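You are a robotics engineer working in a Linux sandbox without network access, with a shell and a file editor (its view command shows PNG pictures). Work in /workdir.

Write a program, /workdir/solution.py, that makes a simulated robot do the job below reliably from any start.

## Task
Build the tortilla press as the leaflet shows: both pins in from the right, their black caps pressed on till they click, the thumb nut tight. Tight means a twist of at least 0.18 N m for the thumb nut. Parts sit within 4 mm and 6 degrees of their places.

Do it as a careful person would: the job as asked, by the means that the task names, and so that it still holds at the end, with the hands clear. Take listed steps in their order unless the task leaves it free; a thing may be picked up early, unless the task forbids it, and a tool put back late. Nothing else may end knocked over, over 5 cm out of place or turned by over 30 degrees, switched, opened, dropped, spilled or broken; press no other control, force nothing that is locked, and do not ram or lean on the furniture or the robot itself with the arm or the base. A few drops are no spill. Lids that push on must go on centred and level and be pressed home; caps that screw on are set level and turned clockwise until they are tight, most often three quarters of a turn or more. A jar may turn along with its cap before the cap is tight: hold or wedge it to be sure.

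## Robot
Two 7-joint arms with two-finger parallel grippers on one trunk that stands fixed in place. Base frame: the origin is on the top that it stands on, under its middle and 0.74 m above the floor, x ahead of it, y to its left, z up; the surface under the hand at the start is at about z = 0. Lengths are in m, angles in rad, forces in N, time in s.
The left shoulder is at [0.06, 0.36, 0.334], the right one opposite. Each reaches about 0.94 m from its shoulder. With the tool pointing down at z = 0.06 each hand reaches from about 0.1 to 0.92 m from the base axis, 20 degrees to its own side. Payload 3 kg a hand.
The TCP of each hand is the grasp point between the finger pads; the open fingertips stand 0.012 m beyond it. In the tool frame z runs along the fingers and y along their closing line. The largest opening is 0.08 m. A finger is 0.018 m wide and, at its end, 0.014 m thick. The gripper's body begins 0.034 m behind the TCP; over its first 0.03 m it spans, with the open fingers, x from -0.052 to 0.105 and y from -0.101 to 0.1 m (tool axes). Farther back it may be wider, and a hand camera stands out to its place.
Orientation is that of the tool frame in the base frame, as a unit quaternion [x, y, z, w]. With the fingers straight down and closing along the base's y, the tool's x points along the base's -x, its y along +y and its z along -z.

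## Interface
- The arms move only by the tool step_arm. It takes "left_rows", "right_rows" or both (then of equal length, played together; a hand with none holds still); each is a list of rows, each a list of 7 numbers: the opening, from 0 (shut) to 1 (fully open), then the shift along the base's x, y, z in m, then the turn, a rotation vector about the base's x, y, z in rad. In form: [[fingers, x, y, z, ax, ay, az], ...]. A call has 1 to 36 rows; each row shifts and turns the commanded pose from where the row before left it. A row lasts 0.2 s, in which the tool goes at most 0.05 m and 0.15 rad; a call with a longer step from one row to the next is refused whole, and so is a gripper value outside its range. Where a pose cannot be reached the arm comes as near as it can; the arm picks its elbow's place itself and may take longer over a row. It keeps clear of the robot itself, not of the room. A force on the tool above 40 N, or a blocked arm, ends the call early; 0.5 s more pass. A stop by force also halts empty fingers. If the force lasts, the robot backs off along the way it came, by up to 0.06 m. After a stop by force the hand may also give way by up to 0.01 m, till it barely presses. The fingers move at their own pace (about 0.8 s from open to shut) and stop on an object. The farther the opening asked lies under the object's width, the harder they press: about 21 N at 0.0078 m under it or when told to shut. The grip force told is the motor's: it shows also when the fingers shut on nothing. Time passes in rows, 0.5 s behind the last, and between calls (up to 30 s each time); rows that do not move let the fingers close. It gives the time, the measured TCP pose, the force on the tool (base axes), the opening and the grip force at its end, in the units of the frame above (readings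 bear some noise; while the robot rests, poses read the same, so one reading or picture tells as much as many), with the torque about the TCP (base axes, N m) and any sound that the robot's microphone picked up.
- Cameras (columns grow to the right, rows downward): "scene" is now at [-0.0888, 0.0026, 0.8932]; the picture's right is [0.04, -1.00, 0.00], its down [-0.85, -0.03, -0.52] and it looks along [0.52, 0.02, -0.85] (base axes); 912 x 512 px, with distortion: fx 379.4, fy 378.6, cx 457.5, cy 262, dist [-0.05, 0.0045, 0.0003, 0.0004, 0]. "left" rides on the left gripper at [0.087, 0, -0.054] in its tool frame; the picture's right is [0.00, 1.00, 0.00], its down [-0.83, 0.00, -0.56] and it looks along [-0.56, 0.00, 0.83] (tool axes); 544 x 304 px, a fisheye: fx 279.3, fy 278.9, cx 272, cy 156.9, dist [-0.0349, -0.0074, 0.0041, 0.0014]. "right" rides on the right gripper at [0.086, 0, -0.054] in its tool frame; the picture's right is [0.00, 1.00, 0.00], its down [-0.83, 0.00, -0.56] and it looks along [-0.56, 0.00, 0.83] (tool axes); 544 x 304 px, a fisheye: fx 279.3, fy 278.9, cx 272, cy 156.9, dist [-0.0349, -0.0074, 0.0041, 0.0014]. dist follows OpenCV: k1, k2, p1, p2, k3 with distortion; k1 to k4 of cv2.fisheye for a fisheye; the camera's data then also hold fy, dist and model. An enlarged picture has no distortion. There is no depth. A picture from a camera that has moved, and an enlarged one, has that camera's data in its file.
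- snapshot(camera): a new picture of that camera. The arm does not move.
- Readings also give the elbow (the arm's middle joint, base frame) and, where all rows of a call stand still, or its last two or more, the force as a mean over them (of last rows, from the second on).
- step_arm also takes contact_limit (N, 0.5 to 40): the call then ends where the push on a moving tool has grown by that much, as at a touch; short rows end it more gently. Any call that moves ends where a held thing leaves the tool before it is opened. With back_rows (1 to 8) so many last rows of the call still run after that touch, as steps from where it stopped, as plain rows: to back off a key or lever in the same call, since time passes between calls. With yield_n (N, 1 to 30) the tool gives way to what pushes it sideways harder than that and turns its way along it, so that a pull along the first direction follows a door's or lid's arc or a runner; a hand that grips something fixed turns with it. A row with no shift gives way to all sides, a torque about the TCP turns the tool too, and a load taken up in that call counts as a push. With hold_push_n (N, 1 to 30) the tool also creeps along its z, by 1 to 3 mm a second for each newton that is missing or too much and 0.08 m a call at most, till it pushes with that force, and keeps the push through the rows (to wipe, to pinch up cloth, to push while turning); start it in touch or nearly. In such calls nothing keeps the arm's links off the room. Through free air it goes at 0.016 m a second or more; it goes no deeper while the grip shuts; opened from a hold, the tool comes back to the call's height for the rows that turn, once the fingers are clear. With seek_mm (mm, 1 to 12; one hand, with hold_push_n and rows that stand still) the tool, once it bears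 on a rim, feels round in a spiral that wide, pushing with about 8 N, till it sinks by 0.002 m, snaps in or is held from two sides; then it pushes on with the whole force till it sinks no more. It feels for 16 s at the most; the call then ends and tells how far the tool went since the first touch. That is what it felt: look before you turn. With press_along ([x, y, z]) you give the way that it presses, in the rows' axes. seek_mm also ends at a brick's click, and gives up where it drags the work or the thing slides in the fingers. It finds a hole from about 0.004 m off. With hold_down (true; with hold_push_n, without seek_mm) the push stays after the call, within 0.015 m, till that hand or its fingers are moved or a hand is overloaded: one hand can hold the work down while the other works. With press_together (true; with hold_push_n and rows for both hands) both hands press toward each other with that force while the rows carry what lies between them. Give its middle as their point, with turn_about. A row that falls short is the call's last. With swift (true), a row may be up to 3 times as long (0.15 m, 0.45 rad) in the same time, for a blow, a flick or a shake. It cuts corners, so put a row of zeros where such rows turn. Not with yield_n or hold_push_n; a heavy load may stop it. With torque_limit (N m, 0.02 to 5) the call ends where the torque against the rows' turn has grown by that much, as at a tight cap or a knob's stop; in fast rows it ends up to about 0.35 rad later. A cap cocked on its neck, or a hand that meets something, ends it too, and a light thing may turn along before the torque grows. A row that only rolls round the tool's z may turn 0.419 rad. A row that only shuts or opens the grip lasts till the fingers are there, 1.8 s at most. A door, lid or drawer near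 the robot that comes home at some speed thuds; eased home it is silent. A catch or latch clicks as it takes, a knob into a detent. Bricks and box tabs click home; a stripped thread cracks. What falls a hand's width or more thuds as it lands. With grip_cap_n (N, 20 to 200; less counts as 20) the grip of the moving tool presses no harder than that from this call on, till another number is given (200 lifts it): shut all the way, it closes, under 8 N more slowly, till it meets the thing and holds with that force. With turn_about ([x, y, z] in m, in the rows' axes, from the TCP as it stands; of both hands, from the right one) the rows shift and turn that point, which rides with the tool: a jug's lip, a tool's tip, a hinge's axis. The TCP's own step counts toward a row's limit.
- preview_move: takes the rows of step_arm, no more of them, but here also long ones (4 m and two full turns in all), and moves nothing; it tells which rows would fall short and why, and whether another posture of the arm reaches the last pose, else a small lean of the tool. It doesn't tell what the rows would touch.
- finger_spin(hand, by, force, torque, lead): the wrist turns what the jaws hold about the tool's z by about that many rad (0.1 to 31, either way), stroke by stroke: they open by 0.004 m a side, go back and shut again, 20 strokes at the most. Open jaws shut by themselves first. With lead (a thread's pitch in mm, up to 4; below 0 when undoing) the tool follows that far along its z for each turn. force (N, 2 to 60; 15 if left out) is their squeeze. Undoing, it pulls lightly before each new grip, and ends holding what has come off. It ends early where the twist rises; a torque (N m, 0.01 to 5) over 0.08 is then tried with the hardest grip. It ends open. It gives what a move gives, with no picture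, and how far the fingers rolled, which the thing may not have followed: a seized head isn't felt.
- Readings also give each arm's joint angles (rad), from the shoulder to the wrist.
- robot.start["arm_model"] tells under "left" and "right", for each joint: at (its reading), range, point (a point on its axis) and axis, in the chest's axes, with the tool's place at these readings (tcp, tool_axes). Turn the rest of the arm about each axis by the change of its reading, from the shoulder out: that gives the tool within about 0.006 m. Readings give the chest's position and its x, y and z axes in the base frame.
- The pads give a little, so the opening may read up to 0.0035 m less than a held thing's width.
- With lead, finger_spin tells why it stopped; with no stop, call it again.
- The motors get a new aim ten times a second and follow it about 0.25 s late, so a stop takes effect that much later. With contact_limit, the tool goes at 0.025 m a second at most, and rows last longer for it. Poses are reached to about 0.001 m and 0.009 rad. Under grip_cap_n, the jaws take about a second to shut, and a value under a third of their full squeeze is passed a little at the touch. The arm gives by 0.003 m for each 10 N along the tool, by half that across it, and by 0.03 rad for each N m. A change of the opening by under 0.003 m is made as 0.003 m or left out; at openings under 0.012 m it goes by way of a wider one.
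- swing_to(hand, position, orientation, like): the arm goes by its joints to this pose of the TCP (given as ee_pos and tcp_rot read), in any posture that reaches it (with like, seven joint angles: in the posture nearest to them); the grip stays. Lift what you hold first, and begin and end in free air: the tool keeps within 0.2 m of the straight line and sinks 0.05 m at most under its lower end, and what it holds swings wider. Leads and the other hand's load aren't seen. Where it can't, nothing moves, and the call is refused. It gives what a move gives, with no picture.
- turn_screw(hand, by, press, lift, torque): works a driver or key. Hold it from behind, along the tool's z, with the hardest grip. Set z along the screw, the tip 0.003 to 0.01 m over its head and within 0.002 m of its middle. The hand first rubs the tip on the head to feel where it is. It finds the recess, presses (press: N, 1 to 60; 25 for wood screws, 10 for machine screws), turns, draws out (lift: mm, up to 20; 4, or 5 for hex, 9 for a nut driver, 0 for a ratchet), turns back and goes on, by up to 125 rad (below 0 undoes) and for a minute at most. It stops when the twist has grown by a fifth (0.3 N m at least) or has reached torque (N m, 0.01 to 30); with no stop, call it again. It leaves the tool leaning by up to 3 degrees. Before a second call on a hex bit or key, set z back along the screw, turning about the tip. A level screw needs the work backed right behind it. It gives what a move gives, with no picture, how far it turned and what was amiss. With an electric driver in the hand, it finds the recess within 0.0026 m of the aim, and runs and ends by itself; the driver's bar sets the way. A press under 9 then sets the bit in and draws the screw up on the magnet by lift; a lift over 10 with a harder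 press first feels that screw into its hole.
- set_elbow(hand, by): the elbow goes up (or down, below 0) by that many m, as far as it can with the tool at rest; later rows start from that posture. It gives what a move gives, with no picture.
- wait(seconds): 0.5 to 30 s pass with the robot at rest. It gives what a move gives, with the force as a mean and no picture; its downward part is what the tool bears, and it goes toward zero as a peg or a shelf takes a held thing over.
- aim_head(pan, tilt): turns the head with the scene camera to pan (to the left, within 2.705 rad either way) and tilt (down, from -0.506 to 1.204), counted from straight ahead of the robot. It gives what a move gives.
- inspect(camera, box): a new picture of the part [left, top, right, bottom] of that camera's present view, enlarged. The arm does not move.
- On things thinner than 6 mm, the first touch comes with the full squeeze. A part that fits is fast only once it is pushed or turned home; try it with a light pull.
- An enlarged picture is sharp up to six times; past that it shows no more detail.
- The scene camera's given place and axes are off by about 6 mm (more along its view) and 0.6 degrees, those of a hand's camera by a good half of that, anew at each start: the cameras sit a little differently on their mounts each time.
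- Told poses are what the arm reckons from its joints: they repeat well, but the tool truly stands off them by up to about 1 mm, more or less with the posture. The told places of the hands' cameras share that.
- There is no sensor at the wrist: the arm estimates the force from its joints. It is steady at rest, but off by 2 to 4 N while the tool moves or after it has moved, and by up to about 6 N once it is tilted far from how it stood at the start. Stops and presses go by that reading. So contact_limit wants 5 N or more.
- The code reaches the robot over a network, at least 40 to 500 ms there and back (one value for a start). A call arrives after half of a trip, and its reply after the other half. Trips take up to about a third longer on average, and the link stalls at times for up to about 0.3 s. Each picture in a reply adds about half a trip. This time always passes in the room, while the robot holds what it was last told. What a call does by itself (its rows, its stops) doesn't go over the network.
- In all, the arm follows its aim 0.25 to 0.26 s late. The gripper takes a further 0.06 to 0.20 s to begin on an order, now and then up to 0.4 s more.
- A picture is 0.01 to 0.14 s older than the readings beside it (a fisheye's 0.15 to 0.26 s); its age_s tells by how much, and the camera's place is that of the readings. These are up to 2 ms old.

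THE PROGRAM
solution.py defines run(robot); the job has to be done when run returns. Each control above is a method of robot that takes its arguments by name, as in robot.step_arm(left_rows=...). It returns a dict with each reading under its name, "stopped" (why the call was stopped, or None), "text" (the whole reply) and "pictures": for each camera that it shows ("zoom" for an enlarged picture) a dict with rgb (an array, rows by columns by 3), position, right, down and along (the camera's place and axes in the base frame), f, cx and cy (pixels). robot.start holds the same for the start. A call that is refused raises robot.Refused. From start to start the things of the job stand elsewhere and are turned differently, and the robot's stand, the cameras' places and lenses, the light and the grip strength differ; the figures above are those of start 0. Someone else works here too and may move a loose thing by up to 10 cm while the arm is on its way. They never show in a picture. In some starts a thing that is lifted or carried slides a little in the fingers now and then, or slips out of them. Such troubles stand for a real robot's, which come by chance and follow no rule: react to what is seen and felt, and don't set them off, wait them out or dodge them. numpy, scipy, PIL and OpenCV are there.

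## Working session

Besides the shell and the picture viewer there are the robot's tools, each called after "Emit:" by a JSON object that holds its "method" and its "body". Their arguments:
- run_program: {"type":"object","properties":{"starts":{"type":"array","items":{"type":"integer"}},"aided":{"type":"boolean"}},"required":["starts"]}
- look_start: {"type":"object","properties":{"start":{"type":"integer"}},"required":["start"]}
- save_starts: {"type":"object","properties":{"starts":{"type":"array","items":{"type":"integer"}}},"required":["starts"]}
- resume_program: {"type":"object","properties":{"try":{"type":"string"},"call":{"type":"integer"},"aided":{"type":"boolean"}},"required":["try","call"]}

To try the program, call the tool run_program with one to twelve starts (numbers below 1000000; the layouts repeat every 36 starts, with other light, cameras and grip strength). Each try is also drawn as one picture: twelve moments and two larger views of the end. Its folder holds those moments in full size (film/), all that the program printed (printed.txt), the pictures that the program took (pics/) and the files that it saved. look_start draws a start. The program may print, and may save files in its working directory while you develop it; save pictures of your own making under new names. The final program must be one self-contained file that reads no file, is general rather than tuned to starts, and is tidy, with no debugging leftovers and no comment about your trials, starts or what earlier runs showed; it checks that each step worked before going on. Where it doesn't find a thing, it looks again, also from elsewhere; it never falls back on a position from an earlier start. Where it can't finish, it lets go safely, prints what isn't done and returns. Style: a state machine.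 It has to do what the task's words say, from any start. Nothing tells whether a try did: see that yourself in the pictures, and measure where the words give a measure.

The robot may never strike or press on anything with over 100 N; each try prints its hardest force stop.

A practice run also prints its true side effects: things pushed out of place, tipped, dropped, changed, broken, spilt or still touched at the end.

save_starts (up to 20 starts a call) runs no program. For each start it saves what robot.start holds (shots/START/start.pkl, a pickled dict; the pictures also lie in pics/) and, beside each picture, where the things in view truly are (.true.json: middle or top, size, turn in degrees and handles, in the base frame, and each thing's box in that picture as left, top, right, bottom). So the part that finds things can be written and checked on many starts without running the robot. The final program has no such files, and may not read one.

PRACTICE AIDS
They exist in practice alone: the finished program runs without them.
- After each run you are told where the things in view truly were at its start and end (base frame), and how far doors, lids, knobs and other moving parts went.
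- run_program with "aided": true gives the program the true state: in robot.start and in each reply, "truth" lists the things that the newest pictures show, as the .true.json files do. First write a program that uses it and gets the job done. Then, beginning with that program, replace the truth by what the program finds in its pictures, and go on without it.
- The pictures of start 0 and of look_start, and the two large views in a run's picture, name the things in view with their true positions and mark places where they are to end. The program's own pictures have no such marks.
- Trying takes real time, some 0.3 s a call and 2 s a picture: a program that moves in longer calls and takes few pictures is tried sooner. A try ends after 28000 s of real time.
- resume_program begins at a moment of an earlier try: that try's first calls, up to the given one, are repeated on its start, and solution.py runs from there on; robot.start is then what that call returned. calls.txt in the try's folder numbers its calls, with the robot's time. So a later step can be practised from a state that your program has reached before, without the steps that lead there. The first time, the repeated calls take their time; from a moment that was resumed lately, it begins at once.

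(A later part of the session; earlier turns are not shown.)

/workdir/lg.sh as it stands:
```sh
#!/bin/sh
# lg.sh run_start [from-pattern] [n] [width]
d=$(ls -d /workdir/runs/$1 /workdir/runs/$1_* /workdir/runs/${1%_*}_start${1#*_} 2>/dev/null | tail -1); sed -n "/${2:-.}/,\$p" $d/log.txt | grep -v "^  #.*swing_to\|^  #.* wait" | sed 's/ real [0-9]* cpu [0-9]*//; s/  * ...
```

View /workdir/v/a.png

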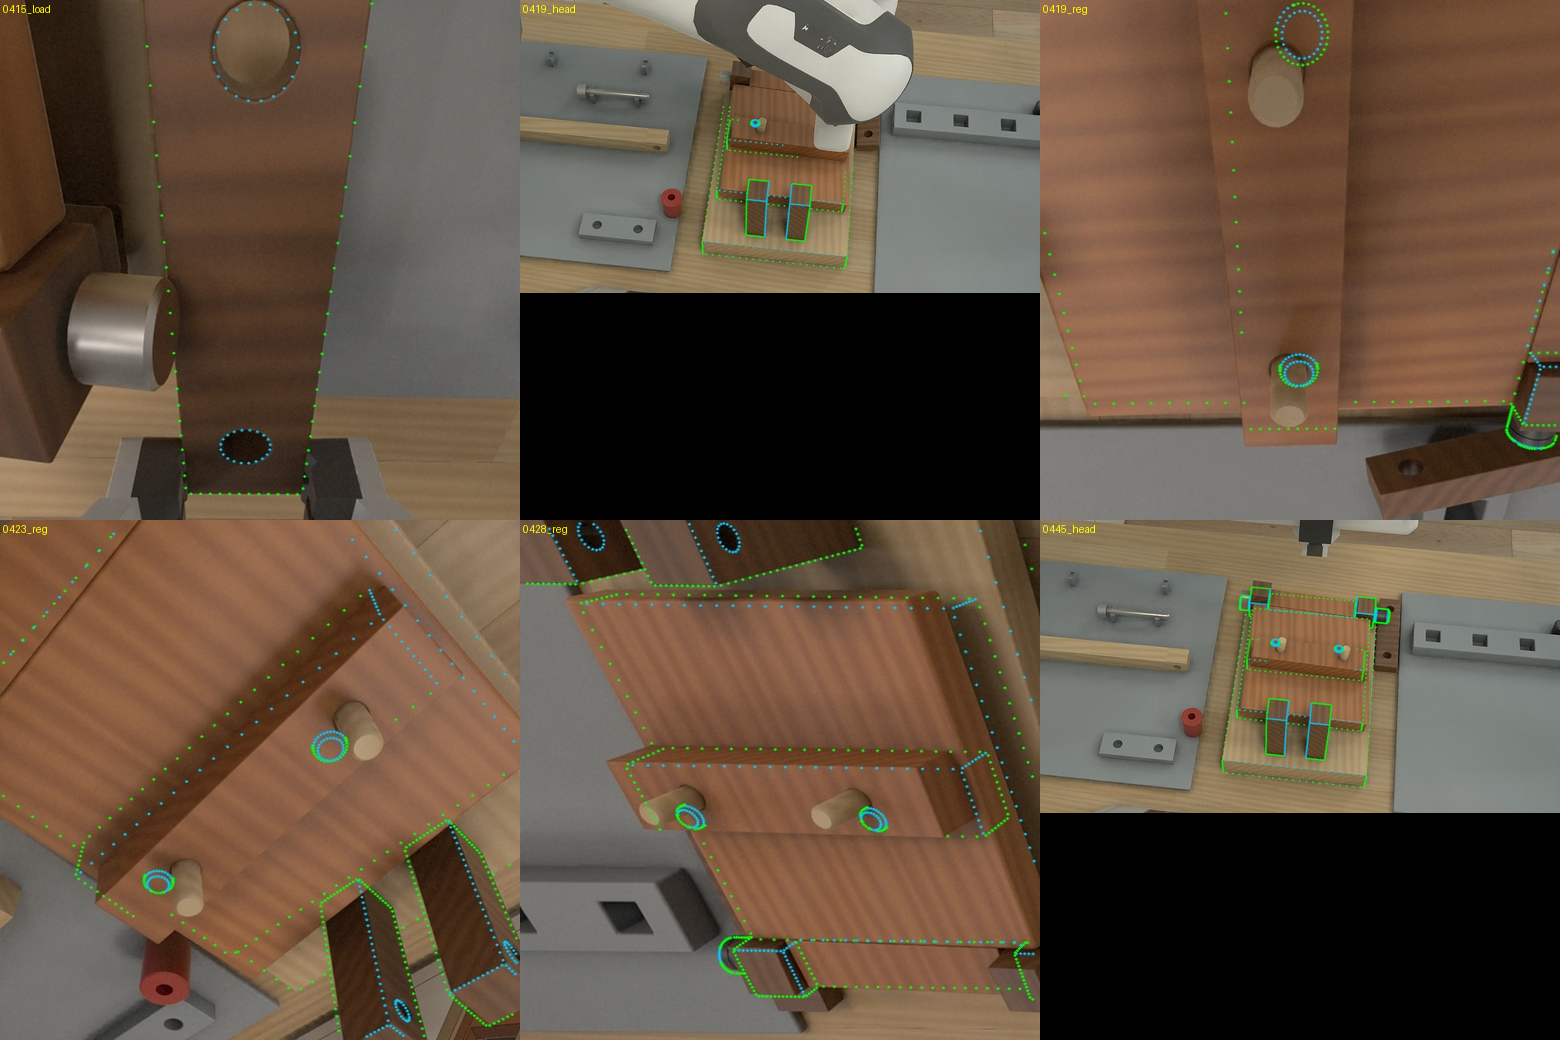

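```bash
cd /workdir; cat src/70_grasps.py
```

```text
# ---------------------------------------------------------------- planning how to take and to place

PAD_MIDDLE = 3.5 * MM
PAD = np.mgrid[-7.5:8, 0:1, -3.5:11].reshape(3, -1).T * MM
HAND_CORNERS = np.concatenate(HAND.hulls + [FINGER.hulls[0] * (1, 0, 1)])
HAND_PROBES = np.concatenate(HAND.hulls + [HAND.skin[::17, 0]])
FINGER_PROBES = np.concatenate(FINGER.hulls)
LENS = 0.087, 0, -0.054
HOVER = 60 * MM
RISE = 40 * MM
GOOD_GAP = 18 * MM
LAY_BY_COST, EASY_COST, FAIR_COST, DEAD_END = 1.5, 4.5, 12, 50
DRAG = 35 * MM

Grasp = namedtuple('Grasp', 'tool width cost family')
Visit = namedtuple('Visit', 'cost tool opening empty loaded')
Plan = namedtuple('Plan', 'cost arm grasp origin pick site place')


class Site(namedtuple('Site', 'pose way run tilt askew', defaults=(-Z, 4 * MM, 92 * DEG, 0.0))):
    """Where a thing is taken or put: it comes in along `way` over the last `run`, and the hand may lean by `tilt`
    at the most. A thing that lies `askew` to that pose by some angle is turned into it by the closing fingers."""

    @property
    def entry(self):
        return frame(-self.way * self.run)

    @property
    def above(self):
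        return frame(Z * RISE) @ self.entry

    def mouth(self, kind):
        """Where the thing's leading end is as it begins to go in."""
        lead = (kind.corners @ self.pose[:3, :3].T @ self.way).max()
        return self.pose[:3, 3] + self.way * (lead - self.run)


def backed(tool, length):
    """The tool pose drawn back along the fingers."""
    return tool @ frame(-Z * length)


def as_gripped(pose, meant, tool):
    """What becomes of a thing's pose as the fingers shut: along their closing line they bring it to the one meant."""
    closing, pivot, turning = tool[:3, 1], apply(tool, PAD_MIDDLE * Z), step_between(pose, meant)[3:]
    pose = frame(pivot, turn(turning - closing * (turning @ closing))) @ frame(-pivot) @ pose
    return shifted(pose, closing * (step_between(pose, meant)[:3] @ closing))


def tool_axes(closing, approach):
    return np.array([np.cross(closing, approach), closing, approach]).T


@cache
def grasps_of(kind, spares):
    """Every way to take such a thing: the tool's pose in its frame, its width there, and a demerit."""
    grasps = []
    for number, hold in enumerate(hold for hold in kind.holds if spares or not hold.spare):
        signs = (1,) if kind.turned or len(kind.twins) > 1 and not hold.axis[2] else (1, -1)
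        pitches = (0,) if kind.turned and hold.axis[2] else range(0, 360, 10)
        length = np.linalg.norm(hold.slide)
        slides = np.linspace(-1, 1, 2 * int(np.ceil(length / (12 * MM))) + 1) * (length > 0)
        for sign, pitch, slide, depth in itertools.product(signs, pitches, slides, np.arange(0, 10, 1.5) * MM):
            closing = sign * hold.axis
            approach = turn(closing * pitch * DEG) @ (-X if closing[2] else -Z)
            tool = frame(hold.aim + slide * hold.slide - (PAD_MIDDLE + depth) * approach, tool_axes(closing, approach))
            touch = PAD[hold.covers(apply(tool, PAD))]
            span = np.linalg.norm(np.ptp(touch, axis=0)) if len(touch) else 0
            if span > 6.5 * MM:
                crowding = max(1 - kind.shape.solids.distances(apply(tool, [LENS])).min() / (30 * MM), 0)
                cost = 2 * max(1 - span / (15 * MM), 0) + depth / (16 * MM) + slide ** 2 * length / (50 * MM)
                end_on = kind.turned * max(1 - np.arccos(abs(unit(apply(tool, LENS))[2])) / (30 * DEG), 0)
                cost += 3 * crowding + 2 * end_on + hold.spare
                grasps.append(Grasp(tool, hold.width, cost, (number, sign, pitch, round(slide * length / 0.03))))
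    tools, solids = np.array([grasp.tool for grasp in grasps]), kind.shape.solids
    clear = HAND.cloud.gaps(tools, solids, GOOD_GAP) > 4 * MM
    for finger in range(2):
        poses = np.array([grasp.tool @ finger_poses(grasp.width + 2 * MM)[finger] for grasp in grasps])
        clear &= FINGER.cloud.gaps(poses, solids, MM) > 0.5 * MM
    return [grasp for grasp, ok in zip(grasps, clear) if ok]


def presses_of(kind):
    """Ways to set the edge of the shut fingertips against the upper end of a turned thing."""
    end = frame(Z * kind.corners[:, 2].max())
    return [Grasp(end @ frame(rotation=tool_axes(side * Y, turn(Y * lean * DEG) @ X)) @ placed(-9 * side, 0, -12),
                  0.0, abs(lean - 30) / 20, (lean, side)) for lean in (20, 30, 40, 50) for side in (1, -1)]


def least_gaps(shape, paths, solids):
    """For each of several paths (columns) the least room round the shape at any of their poses (rows)."""
    paths = np.array(paths)
    return shape.cloud.gaps(paths.reshape(-1, 4, 4), solids, GOOD_GAP).reshape(paths.shape[:2]).min(0)


class Field:
    """Rough distances to some solids, laid out round a point for quick lookups."""

    PITCH, SIZE = 3 * MM, np.array([150, 150, 100])

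    def __init__(self, solids, point):
        self.low = np.r_[point[:2] - self.PITCH * self.SIZE[:2] / 2, -2 * self.PITCH]
        self.distances = np.full(self.SIZE, GOOD_GAP, np.float32)
        for i, (pose, half) in enumerate(zip(solids.poses, solids.halves)):
            reach = np.abs(pose[:3, :3]) @ half + GOOD_GAP
            box = tuple(slice(a, b + 1) for a, b in zip(*self.cells(pose[:3, 3] + np.array([-reach, reach]))))
            points = np.moveaxis(np.mgrid[box], 0, -1) * self.PITCH + self.low
            near = solids.pick([i]).distances(points.reshape(-1, 3)).reshape(points.shape[:3])
            self.distances[box] = np.minimum(self.distances[box], near)

    def cells(self, points):
        return np.clip((points - self.low) / self.PITCH + 0.5, 0, self.SIZE - 1).astype(np.int32)

    def gaps(self, poses, probes):
        """The least distance of the probes (shared, or a set for each pose) at each pose."""
        cells = self.cells(probes @ poses[:, :3, :3].transpose(0, 2, 1) + poses[:, None, :3, 3])
        return self.distances[cells[..., 0], cells[..., 1], cells[..., 2]].min(1)


class Access:
    """How a hand can stand at a site, for each grasp (rows) and each equal turn of the thing (columns).

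    The other arm counts as parked unless its solids are given; `leeway` is taken off the room that is asked for."""

    def __init__(self, cell, thing, site, grasps, beside=None, leeway=0.0):
        self.cell, self.site, self.grasps, self.beside, self.leeway = cell, site, grasps, beside, leeway
        self.room, self.mouth = cell.world.obstacles(thing), site.mouth(thing.kind)
        self.turns = thing.kind.levelled(site.pose) @ thing.kind.symmetries
        self.holds = np.array([grasp.tool for grasp in grasps])
        self.visits, self.refusals = {}, Counter()

    @cached_property
    def leans(self):
        """What the lean of the hand costs; infinite where it's too much or the hand is under the table."""
        heights = (self.turns[:, 2] @ self.holds).reshape(-1, 4)
        tilts = np.arccos(np.clip(-heights[:, 2], -1, 1))
        lowest = (heights[:, :3] @ HAND_CORNERS.T).min(1) + heights[:, 3]
        possible = (tilts < self.site.tilt) & (lowest > 0.5 * MM - self.leeway)
        return np.where(possible, 0.7 * tilts ** 2 + 2 * np.abs(heights[:, 1]), np.inf).reshape(len(self.holds), -1)

    @cached_property
    def hopes(self):
        """Rough costs: those of the lean and of the room round the hand."""
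        field = Field(Solids.join([self.room, self.cell.keep_out]), self.site.pose[:3, 3])
        hopes = self.leans.copy()
        for index, grasp in enumerate(self.grasps):
            possible = np.isfinite(hopes[index])
            if possible.any():
                tools = self.turns[possible] @ grasp.tool
                fingers = np.concatenate([apply(pose, FINGER_PROBES) for pose in finger_poses(grasp.width + 4 * MM)])
                palm = field.gaps(tools, HAND_PROBES)
                free = (palm > -self.leeway) & (field.gaps(tools, fingers) > -MM - self.leeway)
                hopes[index, possible] += np.where(free, self.palm_cost(palm), np.inf)
        return hopes

    @staticmethod
    def palm_cost(gaps):
        return 1.2 * (1 - gaps / GOOD_GAP) + 1.5 * np.maximum(1 - gaps / (6 * MM), 0)

    def visit(self, arm, index):
        """The best way for this arm to stand there with that grasp, or None."""
        family = arm, self.grasps[index].family
        if (arm, index) not in self.visits and self.refusals[family] < 4:
            tools, costs, openings = self.fitting(arm, index)
            visit = self.visits[arm, index] = self.reaching(arm, tools, costs, openings) if len(tools) else None
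            self.refusals[family] += 0 if visit else 2 if len(tools) else 0.5
        return self.visits.get((arm, index))

    def best(self, arm):
        """The best way for this arm to stand there with any of the grasps, or None."""
        visits = [visit._replace(cost=visit.cost + grasp.cost) for index, grasp in enumerate(self.grasps)
                  for visit in [self.visit(arm, index)] if visit]
        return min(visits, key=lambda visit: visit.cost, default=None)

    def obstacles(self, arm):
        return Solids.join([self.room, self.beside or arm.other.parked])

    def fitting(self, arm, index):
        """The tool poses for that grasp in which the hand has room to come and go, their costs and openings."""
        grasp, site = self.grasps[index], self.site
        chosen = np.argsort(self.hopes[index])[:min(np.isfinite(self.hopes[index]).sum(), 24)]
        chosen = chosen[arm.model.may_reach(self.turns[chosen] @ grasp.tool)]
        tools, costs = self.turns[chosen] @ grasp.tool, self.leans[index, chosen]
        for shunned in self.cell.shunned:
            costs = costs + 3 * ((np.linalg.norm(tools[:, :3, 3] - shunned[:3, 3], axis=1) < 25 * MM)
                                 & (np.einsum('nij,ij->n', tools[:, :3, :3], shunned[:3, :3]) > 2.8))
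        solids = Solids.join([self.obstacles(arm), self.cell.keep_out])
        empty = [backed(tools, HOVER * share) for share in (0, 0.2, 0.5, 1)]
        loaded = [(frame() + site.entry) / 2 @ tools, site.entry @ tools,
                  (site.entry + site.above) / 2 @ tools, site.above @ tools]
        palm = least_gaps(HAND, empty + loaded, solids)
        shut = least_gaps(FINGER, [path @ finger for path in loaded for finger in finger_poses(grasp.width)], solids)
        openings = grasp.width + (np.array([16, 10, 6]) + 15 * site.askew) * MM * (grasp.width > 0)
        gaps = np.array([least_gaps(FINGER, [path @ finger for path in empty[:3] for finger in finger_poses(opening)],
                                    solids) for opening in openings])
        free = (np.minimum(gaps, shut) > 0.8 * MM - self.leeway) & (palm > 1.8 * MM - self.leeway)
        tight = np.where(free, np.maximum(1 - gaps / (4 * MM), 0), np.inf) + [[0], [0.2], [0.6]]
        keep = free.any(0)
        return tools[keep], (costs + self.palm_cost(palm) + tight.min(0))[keep], openings[tight.argmin(0)][keep]

    def reaching(self, arm, tools, costs, openings):
        """The best of the tool poses that the arm can reach and come to, or None."""
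        room, above = self.obstacles(arm), self.site.above @ tools
        postures, strains = arm.postures(tools, room)
        ends = []
        for poses in (backed(tools, HOVER), above):
            end, reached = arm.model.solve(poses, postures, 8)
            strains = np.maximum(strains, np.where(reached, arm.strain(end, room), np.inf))
            ends.append(end)
        trespass = 12 * np.maximum(-arm.side * tools[:, 1, 3] - 0.15, 0)
        costs = costs + strains + trespass + [not arm.camera.sees(pose, self.mouth, room) for pose in above]
        best = costs.argmin()
        if np.isinf(costs[best]):
            return None
        return Visit(costs[best], tools[best], openings[best], ends[0][best], ends[1][best])


def plan_transfer(start, end):
    """The best grasp that serves at both sites, or None."""
    grasps, best, found = start.grasps, None, 0
    hopes = [grasp.cost for grasp in grasps] + start.hopes.min(1) + end.hopes.min(1)
    arms = start.cell.arms_for((start.site.pose + end.site.pose)[:3, 3] / 2)
    for index in np.argsort(hopes):
        if np.isinf(hopes[index]) or best and (found > 8 or hopes[index] > best.cost - 0.5):
            break
        for arm in arms:
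            pick = start.visit(arm, index)
            place = pick and end.visit(arm, index)
            if place:
                plan = Plan(grasps[index].cost + pick.cost + place.cost, arm, grasps[index],
                            start.site, pick, end.site, place)
                best, found = min(best or plan, plan, key=lambda p: p.cost), found + 1
                if plan.cost < hopes[index] + 1.5:
                    break
    return best


def free_spots(world, thing, radius):
    """Level places with room for a thing of that radius: on each surface the best toward either side."""
    others = [other for other in world.things if other is not thing]
    rims = np.concatenate([apply(other.pose, other.shape.edges[:, 0]) for other in others])
    skin = np.concatenate([apply(other.pose, other.shape.skin[:, 0]) for other in others])
    grid = np.mgrid[0.34:0.7:0.005, -0.3:0.3:0.005, 0:1].reshape(3, -1).T
    solids = Solids.join([other.solids for other in others])
    tops = solids.poses[:, 2, 3] + solids.halves[:, 2]
    covered = (np.abs(solids.local(grid)[..., :2]) < solids.halves[:, None, :2]).all(2)
    firm = (solids.poses[:, 2, 2] > 0.999) & (solids.halves[:, :2].min(1) > 14.5 * MM)
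    grid[:, 2] = (covered * (tops * firm)[:, None]).max(0)
    for seat in world.seats(TALL_POST) + world.seats(DOWEL):
        grid = grid[np.linalg.norm(grid[:, :2] - seat[:2, 3], axis=1) > 0.04]
    spots = {}
    for level in np.unique(grid[grid[:, 2] < 0.08, 2]):
        points = grid[grid[:, 2] == level]
        rim, wall = (cKDTree(things[:, :2]).query(points[:, :2])[0]
                     for things in (rims[rims[:, 2] > level - MM], skin[skin[:, 2] > level + 2 * MM]))
        for side in (-1, 1):
            merits = np.minimum(wall, 0.07) - 0.3 * np.linalg.norm(points[:, :2] - (0.5, 0.2 * side), axis=1)
            merits[(rim < min(radius + 4 * MM, 0.05)) | (wall < radius + 12 * MM)] = -np.inf
            if np.isfinite(merits.max()):
                spots[level, merits.argmax()] = points[merits.argmax()]
    return list(spots.values())


def lay_bys(world, thing):
    """Sites where the thing could be put down for a while."""
    kind = thing.kind
    for up in kind.rests:
        rolls = kind.turned and not up[2]
        radius = np.linalg.norm(np.cross(kind.corners, up), axis=1).max() + 15 * MM * rolls
        for spot in free_spots(world, thing, radius):
            if np.linalg.norm(spot[:2] - thing.position[:2]) > 20 * MM:
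                for yaw in (0,) if kind.turned and up[2] else (0, 90, 180, 270):
                    yield Site(kind.resting(up, spot, yaw * DEG))


def origin_of(world, thing):
    """The site where a thing lies; out of a seat it has to be drawn some way."""
    base = world.base.pose
    for step in STEPS:
        if step.kind is thing.kind and distance(base @ step.seat, thing.pose) < 12 * MM:
            return Site(thing.pose, base[:3, :3] @ step.way, step.run + 4 * MM)
    seated = any(distance(seat, thing.pose) < 20 * MM for seat in world.seats(thing.kind))
    return Site(thing.pose, run=22 * MM) if seated else Site(thing.pose)


def skewed_origins(world, thing):
    """Sites at which the closing fingers would turn the thing: laid flat if it leans, tipped if it's small."""
    origin, kind, up = origin_of(world, thing), thing.kind, thing.pose[2, :3]
    face = np.round(up / np.abs(up).max() * 0.6)
    if not kind.turned and 8 * DEG < angle_between(face, up) < 30 * DEG:
        yield origin._replace(pose=thing.pose @ frame(rotation=turn_onto(face, up)), askew=angle_between(face, up))
    if kind.radius < 35 * MM and origin.run < 5 * MM:
        top = frame(thing.position + Z * max(thing.corners[:, 2].max() - thing.position[2] - 5 * MM, 0))
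        for angle, heading in itertools.product(np.array([14, 28]) * DEG, np.arange(0, 360, 45) * DEG):
            tipping = top @ spin(turn(Z * heading) @ X, angle) @ inverse(top)
            yield origin._replace(pose=tipping @ thing.pose, askew=angle)


def touches_on(thing, way, lean):
    """Ways to set the shut fingertips on top of a thing, as tool poses with their demerits and families:
    upright near its middle, or else leaning along the way, anywhere."""
    skin = apply(thing.pose, thing.shape.skin[:, 0])
    long_axis = thing.pose[:3, :3] @ thing.kind.axis * thing.kind.radius
    shifts = [way * aside * MM for aside in (0, 4, 7)] + [long_axis * share for share in (-0.8, -0.5, 0.5, 0.8) if lean]
    tips = np.concatenate([apply(finger, FINGER.hulls[0]) for finger in finger_poses(0)])
    for (number, shift), yaw in itertools.product(enumerate(shifts), range(0, 360, 15)):
        spot, rotation = thing.position + shift, turn(np.cross(Z, way) * lean) @ turn(Z * yaw * DEG) @ turn(Y * np.pi)
        spot[2] = skin[np.linalg.norm((skin - spot)[:, :2], axis=1) < 12 * MM, 2].max(initial=0)
        turned = tips @ rotation.T
        yield frame(spot - turned[turned[:, 2] < turned[:, 2].min() + 2 * MM].mean(0), rotation), number / 2, (yaw, number)


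def plan_drag(cell, thing):
    """How shut fingertips, set on top of a thing, can draw it out of a tight spot; None if there's no way."""
    pose, skin = thing.kind.levelled(thing.pose), apply(thing.pose, thing.shape.skin[:, 0])
    solids = Solids.join([cell.world.solids(thing)] + [arm.model.column for arm in cell.arms])
    tops = solids.poses[:, 2, 3] + (np.abs(solids.poses[:, 2, :3]) * solids.halves).sum(1)
    under = (solids.distances(skin - 2 * MM * Z).min(1) < -MM) & (tops < thing.position[2])
    walls = solids.pick((tops > skin[:, 2].min() + 3 * MM) & ~under)
    ways = np.array([turn(Z * angle * DEG) @ X for angle in range(0, 360, 15)])
    gaps = np.array([thing.shape.cloud.gaps(np.array([shifted(thing.pose, way * DRAG * share) for way in ways]),
                                            walls, DRAG) for share in (0, 0.2, 0.6, 1)])
    merits = gaps.sum(0) + cell.random.uniform(0, 5 * MM, len(ways))
    merits -= np.maximum(np.abs(thing.position[:2] + DRAG * ways[:, :2] - (0.48, 0)) - (0.2, 0.42), 0).sum(1)
    for lean, index in itertools.product(np.array([0, 30, 45, 60]) * DEG, np.argsort(-merits)[:6]):
        if gaps[:, index].min() > min(gaps[0, index], 0) - MM:
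            way = ways[index]
            touches = [Grasp(inverse(pose) @ tool, 0.0, *rest) for tool, *rest in touches_on(thing, way, lean)]
            access = Access(cell, thing, Site(shifted(pose, way * DRAG), way, DRAG, lean + 20 * DEG), touches)
            for arm in cell.arms_for(thing.position):
                if visit := access.best(arm):
                    return arm, visit, way * DRAG
    return None


def plan_from(cell, thing, origin, site, beside, spares):
    """How to bring the thing to the site, or else to a lay-by from where it's easier; None if there's no way."""
    grasps = grasps_of(thing.kind, spares)
    demerits = np.array([grasp.cost for grasp in grasps])
    start, end = Access(cell, thing, origin, grasps), Access(cell, thing, site, grasps, beside)
    best = plan_transfer(start, end)
    if best and best.cost < EASY_COST or np.isinf(start.hopes).all():
        return best

    def hope(stop):
        return sum((demerits + stop.leans.min(1) + access.hopes.min(1)).min() for access in (start, end))

    stops = [Access(cell, thing, lay_by, grasps) for lay_by in lay_bys(cell.world, thing)]
    found = 0
    for stop in sorted(stops, key=hope):
        if found > 3 or hope(stop) + LAY_BY_COST >= (best.cost if best else np.inf):
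            break
        first = plan_transfer(start, stop)
        second = first and plan_transfer(stop, end)
        if first:
            cost = max(first.cost, second.cost) + 0.3 * min(first.cost, second.cost) if second else first.cost + DEAD_END
            plan = first._replace(cost=cost + LAY_BY_COST)
            best, found = min(best or plan, plan, key=lambda p: p.cost), found + bool(second)
    return best


def plan_move(cell, thing, site, beside=None):
    """The best way to bring the thing to the site, with unusual grasps only where the usual ones won't do."""
    origin, best = origin_of(cell.world, thing), None
    options = [(origin, False), (origin, True), *((skewed, False) for skewed in skewed_origins(cell.world, thing))]
    for start, spares in options:
        if best and best.cost < FAIR_COST:
            break
        if plan := plan_from(cell, thing, start, site, beside, spares):
            plan = plan._replace(cost=plan.cost + 4 * start.askew)
            best = min(best or plan, plan, key=lambda p: p.cost)
    return best
```

```bash
cd /workdir; cat src/20_parts.py src/35_world.py
```

```text
# ---------------------------------------------------------------- the kit

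HALF_TURNS = [spin(axis, np.pi) for axis in (X, Y, Z)]
STEEPEST = 36 * DEG


class Kind:
    """What is known of one sort of thing.

    `tone` is its colour against that of the press base, `rests` the own directions that may
    point up, `twins` the turns that leave it the same (a `turned` thing may also spin round its z),
    `lookalikes` those that nearly do, and `holds` the faces by which the fingers may take it."""

    def __init__(self, name, shape, tone, rests=(Z,), turned=False, twins=(), lookalikes=(), holds=(),
                 step=None):
        self.name, self.shape, self.tone, self.rests, self.turned = name, shape, tone, rests, turned
        self.twins, self.lookalikes, self.holds = [np.eye(4), *twins], lookalikes, holds
        self.seats = {}
        self.corners = np.concatenate(shape.hulls)
        self.radius = np.linalg.norm(self.corners, axis=1).max()
        self.step = step or np.clip(0.055 * self.radius + 2 * MM, 2.5 * MM, 10 * MM)
        self.axis = np.eye(3)[np.ptp(self.corners, axis=0).argmax()]

    def resting(self, up, position, yaw):
        """The pose in which the thing rests on a level surface at that position."""
        rotation = turn(Z * yaw) @ turn_onto(up, Z)
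        return frame(position - Z * (self.corners @ up).min(), rotation)

    @cached_property
    def leans(self):
        """Own directions that may point up while the thing leans on something."""
        rests = np.array([twin[:3, :3] @ up for twin in [np.eye(4), *self.lookalikes] for up in self.rests])
        ups = np.array([turn(Z * roll * DEG) @ turn(Y * pitch * DEG) @ Z
                        for pitch in range(0, 181, 2) for roll in range(0, 1 if self.turned else 360, 3)])
        slopes = np.arccos(np.clip(ups @ rests.T, -1, 1)).min(1)
        chosen = list(self.rests)
        for up in ups[np.argsort(slopes, kind='stable')[:(slopes < STEEPEST).sum()]]:
            alike = np.concatenate([np.array(chosen) @ twin[:3, :3] for twin in self.twins])
            if np.abs((alike - up) @ self.corners.T).max(1).min() > 2 * self.step:
                chosen.append(up)
        return chosen[len(self.rests):]

    @cached_property
    def symmetries(self):
        spins = [spin(Z, angle * DEG) for angle in range(0, 360 if self.turned else 1, 15)]
        return np.array([twin @ each for twin in self.twins for each in spins])

    def levelled(self, pose):
        """The same pose, but with the y of a turned thing level."""
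        across = np.cross(Z, pose[:3, 2])
        if not self.turned or np.linalg.norm(across) < 1e-3:
            return pose
        return frame(pose[:3, 3], np.array([np.cross(unit(across), pose[:3, 2]), unit(across), pose[:3, 2]]).T)

    def matched(self, pose, near):
        """Of the poses in which the thing is the same as in this one, that which is nearest to another."""
        options = [pose @ twin for twin in self.twins]
        if self.turned:
            options = [frame(o[:3, 3], turn_onto(near[:3, 2], o[:3, 2]) @ near[:3, :3]) for o in options]
        return min(options, key=lambda option: np.linalg.norm(step_between(option, near)[3:]))

    def misfit(self, pose, wanted):
        """How far such a thing is from where it is wanted: distance and angle."""
        step = step_between(pose, self.matched(wanted, pose))
        return np.linalg.norm(step[:3]), np.linalg.norm(step[3:])


class Hold:
    """A pair of faces, `width` apart along the axis, with their middle and half size.
    The pads are best set at `aim`, and may be as far as `slide` from it. Given in mm.
    A `spare` hold is for when the others cannot be got at."""

    def __init__(self, axis, width, middle, half, aim=None, slide=0 * Z, spare=False):
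        self.axis, self.width, self.slide, self.spare = axis, width * MM, slide * MM, spare
        self.middle, self.half = np.array(middle) * MM, np.maximum(half, 0.6) * MM
        self.aim = self.middle if aim is None else np.array(aim) * MM

    def covers(self, points):
        return (np.abs(points - self.middle) <= self.half).all(1)


def base_shape():
    shape = Shape(4).box((-125, 125), (-85, 85), (0, 32))
    shape.spacing = 1
    for side in (-1, 1):
        shape.square_hole(np.array([102.3, 68 * side, 32]), 17).square_hole(np.array([-98, 23.5 * side, 32]), 17)
    return shape


def post_board_shape():
    shape = Shape(6).box((-165, 165), (-130, 130), (0, 6)).box((60, 100), (-115, 115), (6, 26))
    return shape.square_hole(np.array([80, -90, 26]), 18.8).square_hole(np.array([80, -30, 26]), 18.8)


def pin_board_shape():
    shape = Shape(6).box((-165, 165), (-140, 140), (0, 6)).box((-135, -105), (-115, -25), (6, 18))
    for x, y in ((130, 70), (130, -60), (75, 0), (75, -60)):
        shape.box((x - 8, x + 8), (y - 3, y + 3), (6, 18), drawn=False)
        for side in (-1, 1):
            shape.box((x + 4.6 * side, x + 8 * side), (y - 3, y + 3), (18, 23), drawn=False)
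    return shape.hole(np.array([-120, -45, 18]), Z, 11).hole(np.array([-120, -95, 18]), Z, 11)


def leaflet_shape():
    shape = Shape(10).box((-191, 0), (-210.5, 210.5), (0, 2))
    shape.include(Shape(10).box((-3, 0), (-210.5, 210.5), (0, 296)), (-2, 0, 5), turn(-30 * DEG * Y))
    for side in (-1, 1):
        shape.box((-185, -70), (136 * side, 144 * side), (2, 110), drawn=False)
        shape.box((-170, -120), (136 * side, 144 * side), (110, 200), drawn=False)
    return shape


def post_shape(depth, height, hole_height):
    shape = Shape(1.6).box((-13, 13), (-depth / 2, depth / 2), (-height / 2, height / 2))
    shape.box((-8, 8), (-8, 8), (-height / 2 - 18, -height / 2))
    for side in (-1, 1):
        shape.hole(np.array([0, side * depth / 2, hole_height - height / 2]), Y * side, 8.9)
    return shape


def tenon_holds(height):
    return [Hold(axis, 16, (0, 0, -height / 2 - 9), (8, 8, 9) * (1 - axis), (0, 0, -height / 2 - 14), 3 * Z, True)
            for axis in (X, Y)]


def plate_shape():
    shape = Shape(3).box((-90, 63.4), (-75, 75), (-10, 10)).box((63.4, 90), (-55, 55), (-10, 10))
    shape.box((-31.3, -1.3), (-70, 70), (10, 32))
    for side in (-1, 1):
        shape.hole(np.array([-16.3, 38 * side, 32]), Z, 10.6).hole(np.array([78, 55 * side, 0]), Y * side, 8.9)
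    return shape


def pin_shape(length):
    tip, head = -length / 2, length / 2 - 12
    return Shape(1.6).lathe([(2, tip - 0.7), (4, tip + 2.3), (4, head), (9, head), (9, head + 11), (8, head + 12)])


def block_shape():
    shape = Shape(2).box((-14, 14), (-55, 55), (-7, 7))
    for side, face in itertools.product((-1, 1), repeat=2):
        shape.hole(np.array([0, 38 * side, 7 * face]), Z * face, 11)
    return shape


def lever_shape():
    shape = Shape(4).box((-116.8, 116.8), (-11, 11), (-11, 11))
    shape.spacing = 1.5
    shape.lathe([(3.8, 11), (3.8, 51.3), (2.8, 52.3)], (102.7, 0))
    return shape.hole(np.array([-104.1, 11, 0]), Y, 8.9).hole(np.array([-104.1, -11, 0]), -Y, 8.9)


def tube_shape(profile, bore):
    """A tube whose ends are alike; the profile is that of its upper end."""
    shape = Shape(1.3).lathe([(radius, -height) for radius, height in profile[::-1]] + profile)
    return shape.hole(Z * profile[-1][1], Z, bore).hole(-Z * profile[-1][1], -Z, bore)


LIGHT_WOOD, SHADED_WOOD = (0, 0, -0.2), (0, -0.02, -0.45)
DARK_WOOD, RED_WOOD = (0.12, 0.06, -0.83), (0.24, -0.02, -0.6)
GREY, PAPER, STEEL = (-0.21, 0.3, -0.28), (-0.15, 0.24, -0.05), (-0.16, 0.26, -0.2)
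BLACK, RED, BRASS = (-0.16, 0.3, -0.98), (0.75, 0.2, -0.8), (0.09, -0.65, -0.7)
CENTRE = (0, 0, 0)
QUARTER_TURN = [spin(Z, np.pi / 2)]
BASE = Kind('base', base_shape(), None, step=4 * MM)
POST_BOARD = Kind('post board', post_board_shape(), GREY, lookalikes=HALF_TURNS[2:])
PIN_BOARD = Kind('pin board', pin_board_shape(), GREY, lookalikes=HALF_TURNS[2:])
LEAFLET = Kind('leaflet', leaflet_shape(), PAPER, step=6 * MM)
TALL_POST = Kind('tall post', post_shape(22, 82, 68), DARK_WOOD, (Z, X, Y), False, HALF_TURNS[2:], QUARTER_TURN,
                 [Hold(X, 26, CENTRE, (0, 11, 41), (0, 0, 24), 12 * Z),
                  Hold(Y, 22, CENTRE, (13, 0, 41), (0, 0, 24), 12 * Z),
                  Hold(X, 26, CENTRE, (0, 11, 41), (0, 0, -15), 18 * Z, True),
                  Hold(Y, 22, CENTRE, (13, 0, 41), (0, 0, -15), 18 * Z, True), *tenon_holds(82)])
SHORT_POST = Kind('short post', post_shape(24, 28, 10), DARK_WOOD, (Z, X, Y, -Z), False, HALF_TURNS[2:], QUARTER_TURN,
                  [Hold(X, 26, CENTRE, (0, 12, 14), slide=5 * Z), Hold(Y, 24, CENTRE, (13, 0, 14), slide=5 * Z),
                   Hold(Z, 46, (0, 0, -9), (7, 7, 0)), *tenon_holds(28)])
PLATE = Kind('plate', plate_shape(), RED_WOOD, step=6 * MM,
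             holds=[Hold(X, 30, (-16.3, 0, 21), (0, 70, 11), (-16.3, 0, 26)),
                    Hold(X, 30, (-16.3, 0, 21), (0, 70, 11), (-16.3, 0, 23), 36 * Y, True)])
LONG_PIN = Kind('long pin', pin_shape(186), STEEL, (X,), True, (), HALF_TURNS[:1],
                [Hold(Y, 8, CENTRE, (0, 0, 80), (0, 0, 15), 24 * Z), Hold(Y, 8, CENTRE, (0, 0, 90), slide=68 * Z, spare=True)])
SHORT_PIN = Kind('short pin', pin_shape(96), STEEL, (X,), True, (), HALF_TURNS[:1],
                 [Hold(Y, 8, CENTRE, (0, 0, 35), (0, 0, 12), 10 * Z),
                  Hold(Y, 8, CENTRE, (0, 0, 45), (0, 0, -22), 20 * Z, True), Hold(Y, 18, (0, 0, 42), (0, 0, 5), spare=True)])
CAP = Kind('cap', Shape(1).lathe([(8, -9), (9, -8), (9, 7), (7, 9)]).hole(-9 * Z, -Z, 10), BLACK,
           (Z, X, -Z), True, (), HALF_TURNS[:1], [Hold(Y, 18, CENTRE, (0, 0, 7), slide=3 * Z), Hold(Z, 18, CENTRE, (5, 5, 0))])
DOWEL = Kind('dowel', Shape(1).lathe([(3.8, -18), (5, -16.5), (5, 16.5), (3.8, 18)]), SHADED_WOOD, (Z, X), True,
             HALF_TURNS[:1], (), [Hold(Y, 10, CENTRE, (0, 0, 16.5), (0, 0, 9), 4 * Z), Hold(Z, 36, CENTRE, (3, 3, 0))])
BLOCK = Kind('block', block_shape(), DARK_WOOD, (Z, X), False, HALF_TURNS, (),
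             [Hold(X, 28, CENTRE, (0, 55, 7), slide=48 * Y), Hold(Z, 14, CENTRE, (14, 55, 0), slide=48 * Y, spare=True)])
LEVER = Kind('lever', lever_shape(), LIGHT_WOOD, (Z,), False, (),
             [end @ spin(X, roll * np.pi / 2) for end in (np.eye(4), HALF_TURNS[2]) for roll in (0, 1, -1)][1:],
             [Hold(Y, 22, CENTRE, (116, 0, 11), (10, 0, 0), 60 * X),
              Hold(Z, 22, CENTRE, (90, 11, 0), (10, 0, 0), 60 * X, True),
              Hold(X, 7.6, (102.7, 0, 32), (0, 0, 19), slide=6 * Z, spare=True)], 6 * MM)
GRIP = Kind('red grip', tube_shape([(13, 14), (12, 15)], 9.3), RED, (Z, X), True, HALF_TURNS[:1], (),
            [Hold(Y, 26, CENTRE, (0, 0, 15), (0, 0, 2), 7 * Z), Hold(Z, 30, CENTRE, (9, 9, 0))])
NUT = Kind('thumb nut', tube_shape([(13.8, 6)], 8.7), BRASS, (Z, X), True, (), (),
           [Hold(Y, 27.6, CENTRE, (3, 0, 6)), Hold(Z, 12, CENTRE, (12, 12, 0), spare=True)])
PINS = LONG_PIN, SHORT_PIN
RODS = *PINS, LEVER, BLOCK
PEGGED = TALL_POST, SHORT_POST, DOWEL, BLOCK


def placed(x, y, z, rotation=None):
    return frame(np.array([x, y, z]) * MM, rotation)


HEAD_LEFT = turn(-np.pi / 2 * X)
POST_BOARD.seats = {kind: [placed(80, y, z) for y in (90, 30, -30, -90)] for kind, z in ((TALL_POST, 67), (SHORT_POST, 40))}
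PIN_BOARD.seats = {LONG_PIN: [placed(130, 4, 22, HEAD_LEFT)], SHORT_PIN: [placed(75, -28, 22, HEAD_LEFT)],
                   DOWEL: [placed(-120, y, 24) for y in (-45, -95)]}

Step = namedtuple('Step', 'name kind seat way run short anchor')


def step(name, kind, seat, way, run, short=0, anchor=None):
    """One part of the leaflet: its seat on the base, and the way and length (mm) of its going in.
    The fingers let go of it `short` of its seat. `anchor` names the part that it goes into or onto."""
    return Step(name, kind, seat, way, run * MM, short * MM, anchor)


STEPS = [
    step('left tall post', TALL_POST, placed(-98, 23.5, 73), -Z, 18),
    step('right tall post', TALL_POST, placed(-98, -23.5, 73), -Z, 18),
    step('left short post', SHORT_POST, placed(102.3, 68, 46), -Z, 18),
    step('right short post', SHORT_POST, placed(102.3, -68, 46), -Z, 18),
    step('plate', PLATE, placed(24.3, 0, 42), -Z, 28, 3.5),
    step('long pin', LONG_PIN, placed(102.3, -1, 42, HEAD_LEFT), -Y, 174, 90, 'left short post'),
    step('cap of the long pin', CAP, placed(102.3, -91, 42, HEAD_LEFT.T), Y, 13, 0, 'long pin'),
    step('left dowel', DOWEL, placed(8, 38, 74), -Z, 18, 0, 'plate'),
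    step('right dowel', DOWEL, placed(8, -38, 74), -Z, 18, 0, 'plate'),
    step('pressure block', BLOCK, placed(8, 0, 81), -Z, 18, 0, 'plate'),
    step('lever', LEVER, placed(6.1, 0, 99), -Z, 26),
    step('short pin', SHORT_PIN, placed(-98, -1.5, 99.5, HEAD_LEFT), -Y, 84, 37, 'left tall post'),
    step('cap of the short pin', CAP, placed(-98, -46.5, 99.5, HEAD_LEFT.T), Y, 13, 0, 'short pin'),
    step('red grip', GRIP, placed(108.8, 0, 125), -Z, 41, 34, 'lever'),
    step('thumb nut', NUT, placed(108.8, 0, 146), -Z, 11, 8.5, 'red grip'),
]
STEPS_BY_NAME = {step.name: step for step in STEPS}


class Thing(Estimate):
    """Something on the table."""

    def __init__(self, kind, pose):
        super().__init__(pose, kind.shape)
        self.kind, self.fitted, self.score = kind, False, 0.0

    @property
    def corners(self):
        return apply(self.pose, self.kind.corners)


class World:
    """The room's fixed obstacles, the things on the table, and the places where a thing was looked for in vain."""

    def __init__(self):
        self.room, self.things, self.misses = Solids(), [], []

    def solids(self, *ignored):
        return Solids.join([thing.solids for thing in self.things if thing not in ignored])

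    def obstacles(self, *ignored):
        return Solids.join([self.room, self.solids(*ignored)])

    def screen(self):
        """What may hide a place from a camera."""
        return Solids.join([self.solids(), *(stand.solids.grown(6 * MM) for stand in self.all(LEAFLET))])

    def distrust(self, thing):
        """A demerit for a thing at a place where it was missed before, or at a socket that is made for others."""
        sockets = [seat[:2, 3] for kind in (SHORT_POST, DOWEL) if not self.seats(thing.kind) for seat in self.seats(kind)]
        return 0.12 * (sum(np.linalg.norm(miss - thing.position) < 10 * MM for miss in self.misses)
                       + sum(np.linalg.norm(socket - thing.position[:2]) < 8 * MM for socket in sockets))

    @property
    def base(self):
        return self.all(BASE)[0]

    @property
    def press(self):
        return [self.base, *self.base.riders]

    def all(self, kind):
        return [thing for thing in self.things if thing.kind is kind]

    def level_under(self, thing, *ignored):
        """The height of the level surface that is nearest under the thing."""
        corners = thing.corners
        bottom = corners[:, 2].min()
        foot = corners[corners[:, 2] < bottom + 2 * MM].mean(0)
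        solids = self.solids(thing, *ignored)
        tops = solids.poses[:, 2, 3] + solids.halves[:, 2]
        under = (np.abs(solids.local(foot[None])[:, 0, :2]) < solids.halves[:, :2]).all(1)
        return tops[under & (solids.poses[:, 2, 2] > 0.99) & (tops < bottom + 3 * MM)].max(initial=0)

    def seats(self, kind):
        return [board.pose @ seat for board in self.things for seat in board.kind.seats.get(kind, ())]

    def at_rest(self, thing, doubt, *ignored):
        """The thing's pose set level on its surface or in its seat, if it's within `doubt` of that."""
        kind, pose = thing.kind, thing.pose
        up = pose[2, :3]
        if kind.turned and abs(up[2]) < 0.5:
            face, bottom = unit(up * (1, 1, 0)), -np.hypot(*kind.corners[:, :2].T).max()
        else:
            face = np.round(up)
            bottom = (kind.corners @ face).min()
        seats = [seat[2, 3] for seat in self.seats(kind) if np.linalg.norm(seat[:3, 3] - thing.position) < 8 * MM]
        height = seats[0] if seats else self.level_under(thing, *ignored) - bottom
        if angle_between(face, up) < doubt / max(kind.radius, 20 * MM) and abs(pose[2, 3] - height) < doubt:
            return frame((*pose[:2, 3], height), turn_onto(pose[:3, :3] @ face, Z) @ pose[:3, :3])
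        return pose
```

```bash
cd /workdir; ./lg.sh 046_81 "INJECT" 75 180 | grep -v "register\|confirm"
```

```text
INJECT drop pressure block [400.3 254.5 90.9]
 #320 t530 l 1r [0. 0. 0.] -> [425.2 239.7 103.9] F[0.3 1.8 1.2] w39.2 
 #321 t531 l 1r [0. 0. 0.] -> [425.2 239.7 103.8] F[0. 1.9 0.3] w0.0 G30 
PRINT Trouble: injected pressure block
== #321 recover [pressure block]
== #321 search [pressure block]
 resight block False 0.90 d [0. 0. 0.] [0. 0. 0.] at [400.2 254.7 17.1] [-0.07 0.04 1. ]
 find 1s MISSING ['block'] leads block 0.46 [403 245 27] block 0.45 [415 242 55] block 0.45 [393 258 37]
 find 3s block 0.91 [403 252 34] 
== #327 choose [pressure block]
 plan block [403. 252. 34.1] 1s left 1.2 g 0.5 (0, 1, 0, 0) pick 0.2/23 place 0.6/0 
== #327 approach [pressure block]
 #328 t547 l 1r [0. 0. 0.] -> [455.6 231.9 194.4] F[-1.1 0.5 1.3] w44.1 
 resight block True 0.88 d [0.7 -0.3 -0.4] [0.2 0.1 -0. ] at [403.7 251.7 33.7] [0.34 -0.19 0.92]
 #332 t552 l 6r [-9.3 5.1 -28.1] -> [417.2 243.7 71.8] F[-0.2 0.4 1. ] w44.1 
 resight block True 0.88 d [0.3 -0.1 0.3] [0. -0.3 -0. ] at [404. 251.6 34. ] [0.33 -0.19 0.92]
== #333 grasp [pressure block]
 #334 t555 l 4r [-9.9 5.5 -27.4] {'contact_limit': 8} -> [407.7 249.4 43.7] F[0.3 0.8 0.6] w44.1 
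 #335 t557 l 1r [0. 0. 0.] -> [407.7 249.4 43.7] F[0.2 0.8 0.6] w26.9 G42 
 #336 t559 l 5r [0. 0. 44.] -> [407.6 249.9 88.2] F[0.3 -0.2 -0.1] w26.9 G42 
== #336 carry [pressure block]
 load True 0.91 d [0.1 0.1 0.1] [-0. -0.2 -0.3]
== #339 line_up [pressure block]
 load True 0.55 d [-0. -0.1 0.1] [-0. -0. -0.]
 #342 t572 l 6r [0.1 0.5 -39.8] -> [488.2 24. 113.4] F[-1.1 0.4 0. ] w26.9 G42 
 load True 0.51 d [0.1 -0. -0.1] [0. 0. 0.]
 #345 t579 l 5r [0. 1.2 -0.3] -> [488.1 25. 113. ] F[-1.2 0.1 -0.2] w26.9 G42 
== #345 insert [pressure block]
 #346 t581 l 7r [0. 0. -22.1] {'contact_limit': 8} -> [488.6 24.8 92.2] F[0.3 0.6 3.8] w26.9 G42 
 #347 t582 l 1r [0. 0. 0.] -> [487.6 24.7 91.4] F[0.2 1.5 0.9] w44.1 
 #348 t584 l 6r [0. -0.2 60. ] -> [488.1 25. 151.6] F[-1.3 0.5 -0.5] w44.1 
== #348 verify [pressure block]
== #350 tick_off [pressure block]
== #350 choose [lever]
 plan lever [499.9 290.2 16.9] 4s left 1.0 g 0.0 (0, 1, 0, 0) pick 0.6/0 place 0.4/0 
== #350 approach [lever]
 #351 t588 l 1r [0. 0. 0.] -> [488.1 25. 151.4] F[-1.2 0.4 -0.5] w38.1 
 resight lever True 0.89 d [-0.4 0.3 0.1] [-0. 0. 0.1] at [499.6 290.6 16.9] [0. 0. 1.]
 #355 t596 l 5r [-0.4 0.3 -29.9] -> [499.6 312.3 50.6] F[-0.7 -0.4 -0.2] w38.1 
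 resight lever True 0.93 d [-0. -0. 0.] [-0. 0. 0.] at [499.6 290.5 16.9] [0. 0. 1.]
== #356 grasp [lever]
 #357 t600 l 5r [0. 0. -30.] {'contact_limit': 8} -> [499.8 312.2 20.1] F[-0.6 0.2 0.3] w38.1 
 #358 t601 l 1r [0. 0. 0.] -> [499.8 312.2 20.1] F[-0.2 -0.2 0.9] w21.7 G42 
 #359 t602 l 5r [0. 0. 44.] -> [499.1 312.1 64.3] F[-0.7 -0.5 -1.9] w21.7 G42 
== #359 carry [lever]
 load True 0.90 d [-0. 0. -0.] [0. 0.1 -0. ]
INJECT drop lever [515.8 126.7 216.5]
 #362 t606 l 1r [0. 0. 0.] -> [533.7 139.2 219.2] F[-0.5 -0.5 0.7] w33.6 
 heard: thud
 #363 t607 l 1r [0. 0. 0.] -> [533.7 139.2 219.1] F[-0.4 -0.4 0.7] w0.0 G33 
PRINT Trouble: injected lever
== #363 recover [lever]
== #363 search [lever]
 resight lever False 0.90 d [0. 0. 0.] [0. 0. 0.] at [515.9 126.9 11.3] [0. 0. 1.]
 find 5s lever 0.74 [487 173 18] 
== #369 choose [lever]
 plan lever [487. 173.5 18.2] 16s None
== #369 drag [lever]
 #370 t628 l 1r [0. 0. 0.] -> [552.2 214.3 237.9] F[1.8 -0.5 0.8] w0.0 G32 
 #373 t633 l 6r [0. 0. -40.] -> [487. 173.4 47.9] F[0. 0.2 0.6] w0.0 G32 
 #374 t635 l 6r [0. 0. -10.] {'contact_limit': 5} -> [487. 173.3 39.7] F[0.4 0.4 0.1] w0.0 G32 STOP
  6 (left hand): touch
 #375 t636 l 1r [0. 0. -1.6] -> [487. 173.3 39.7] F[-1.2 1.3 4.6] w0.0 G33 
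 #376 t637 l 9r [30.3 -17.5 0. ] {'contact_limit': 16} -> [489. 172.2 39.7] F[0.4 0. -0.3] w0.0 STOP
  2 (left hand): the force on the tool passed its limit at 40 N (the readings are from after the stop); the commanded pose is now the measured one
 #377 t639 l 6r [0.1 -0.1 60. ] -> [488.9 172.6 99.5] F[-0.5 -1.3 -1.1] w0.0 
== #377 search [lever]
 resight lever False 0.74 d [0. 0. 0.] [0. 0. 0.] at [517.3 156. 18.2] [-0.24 0.97 -0.01]
```

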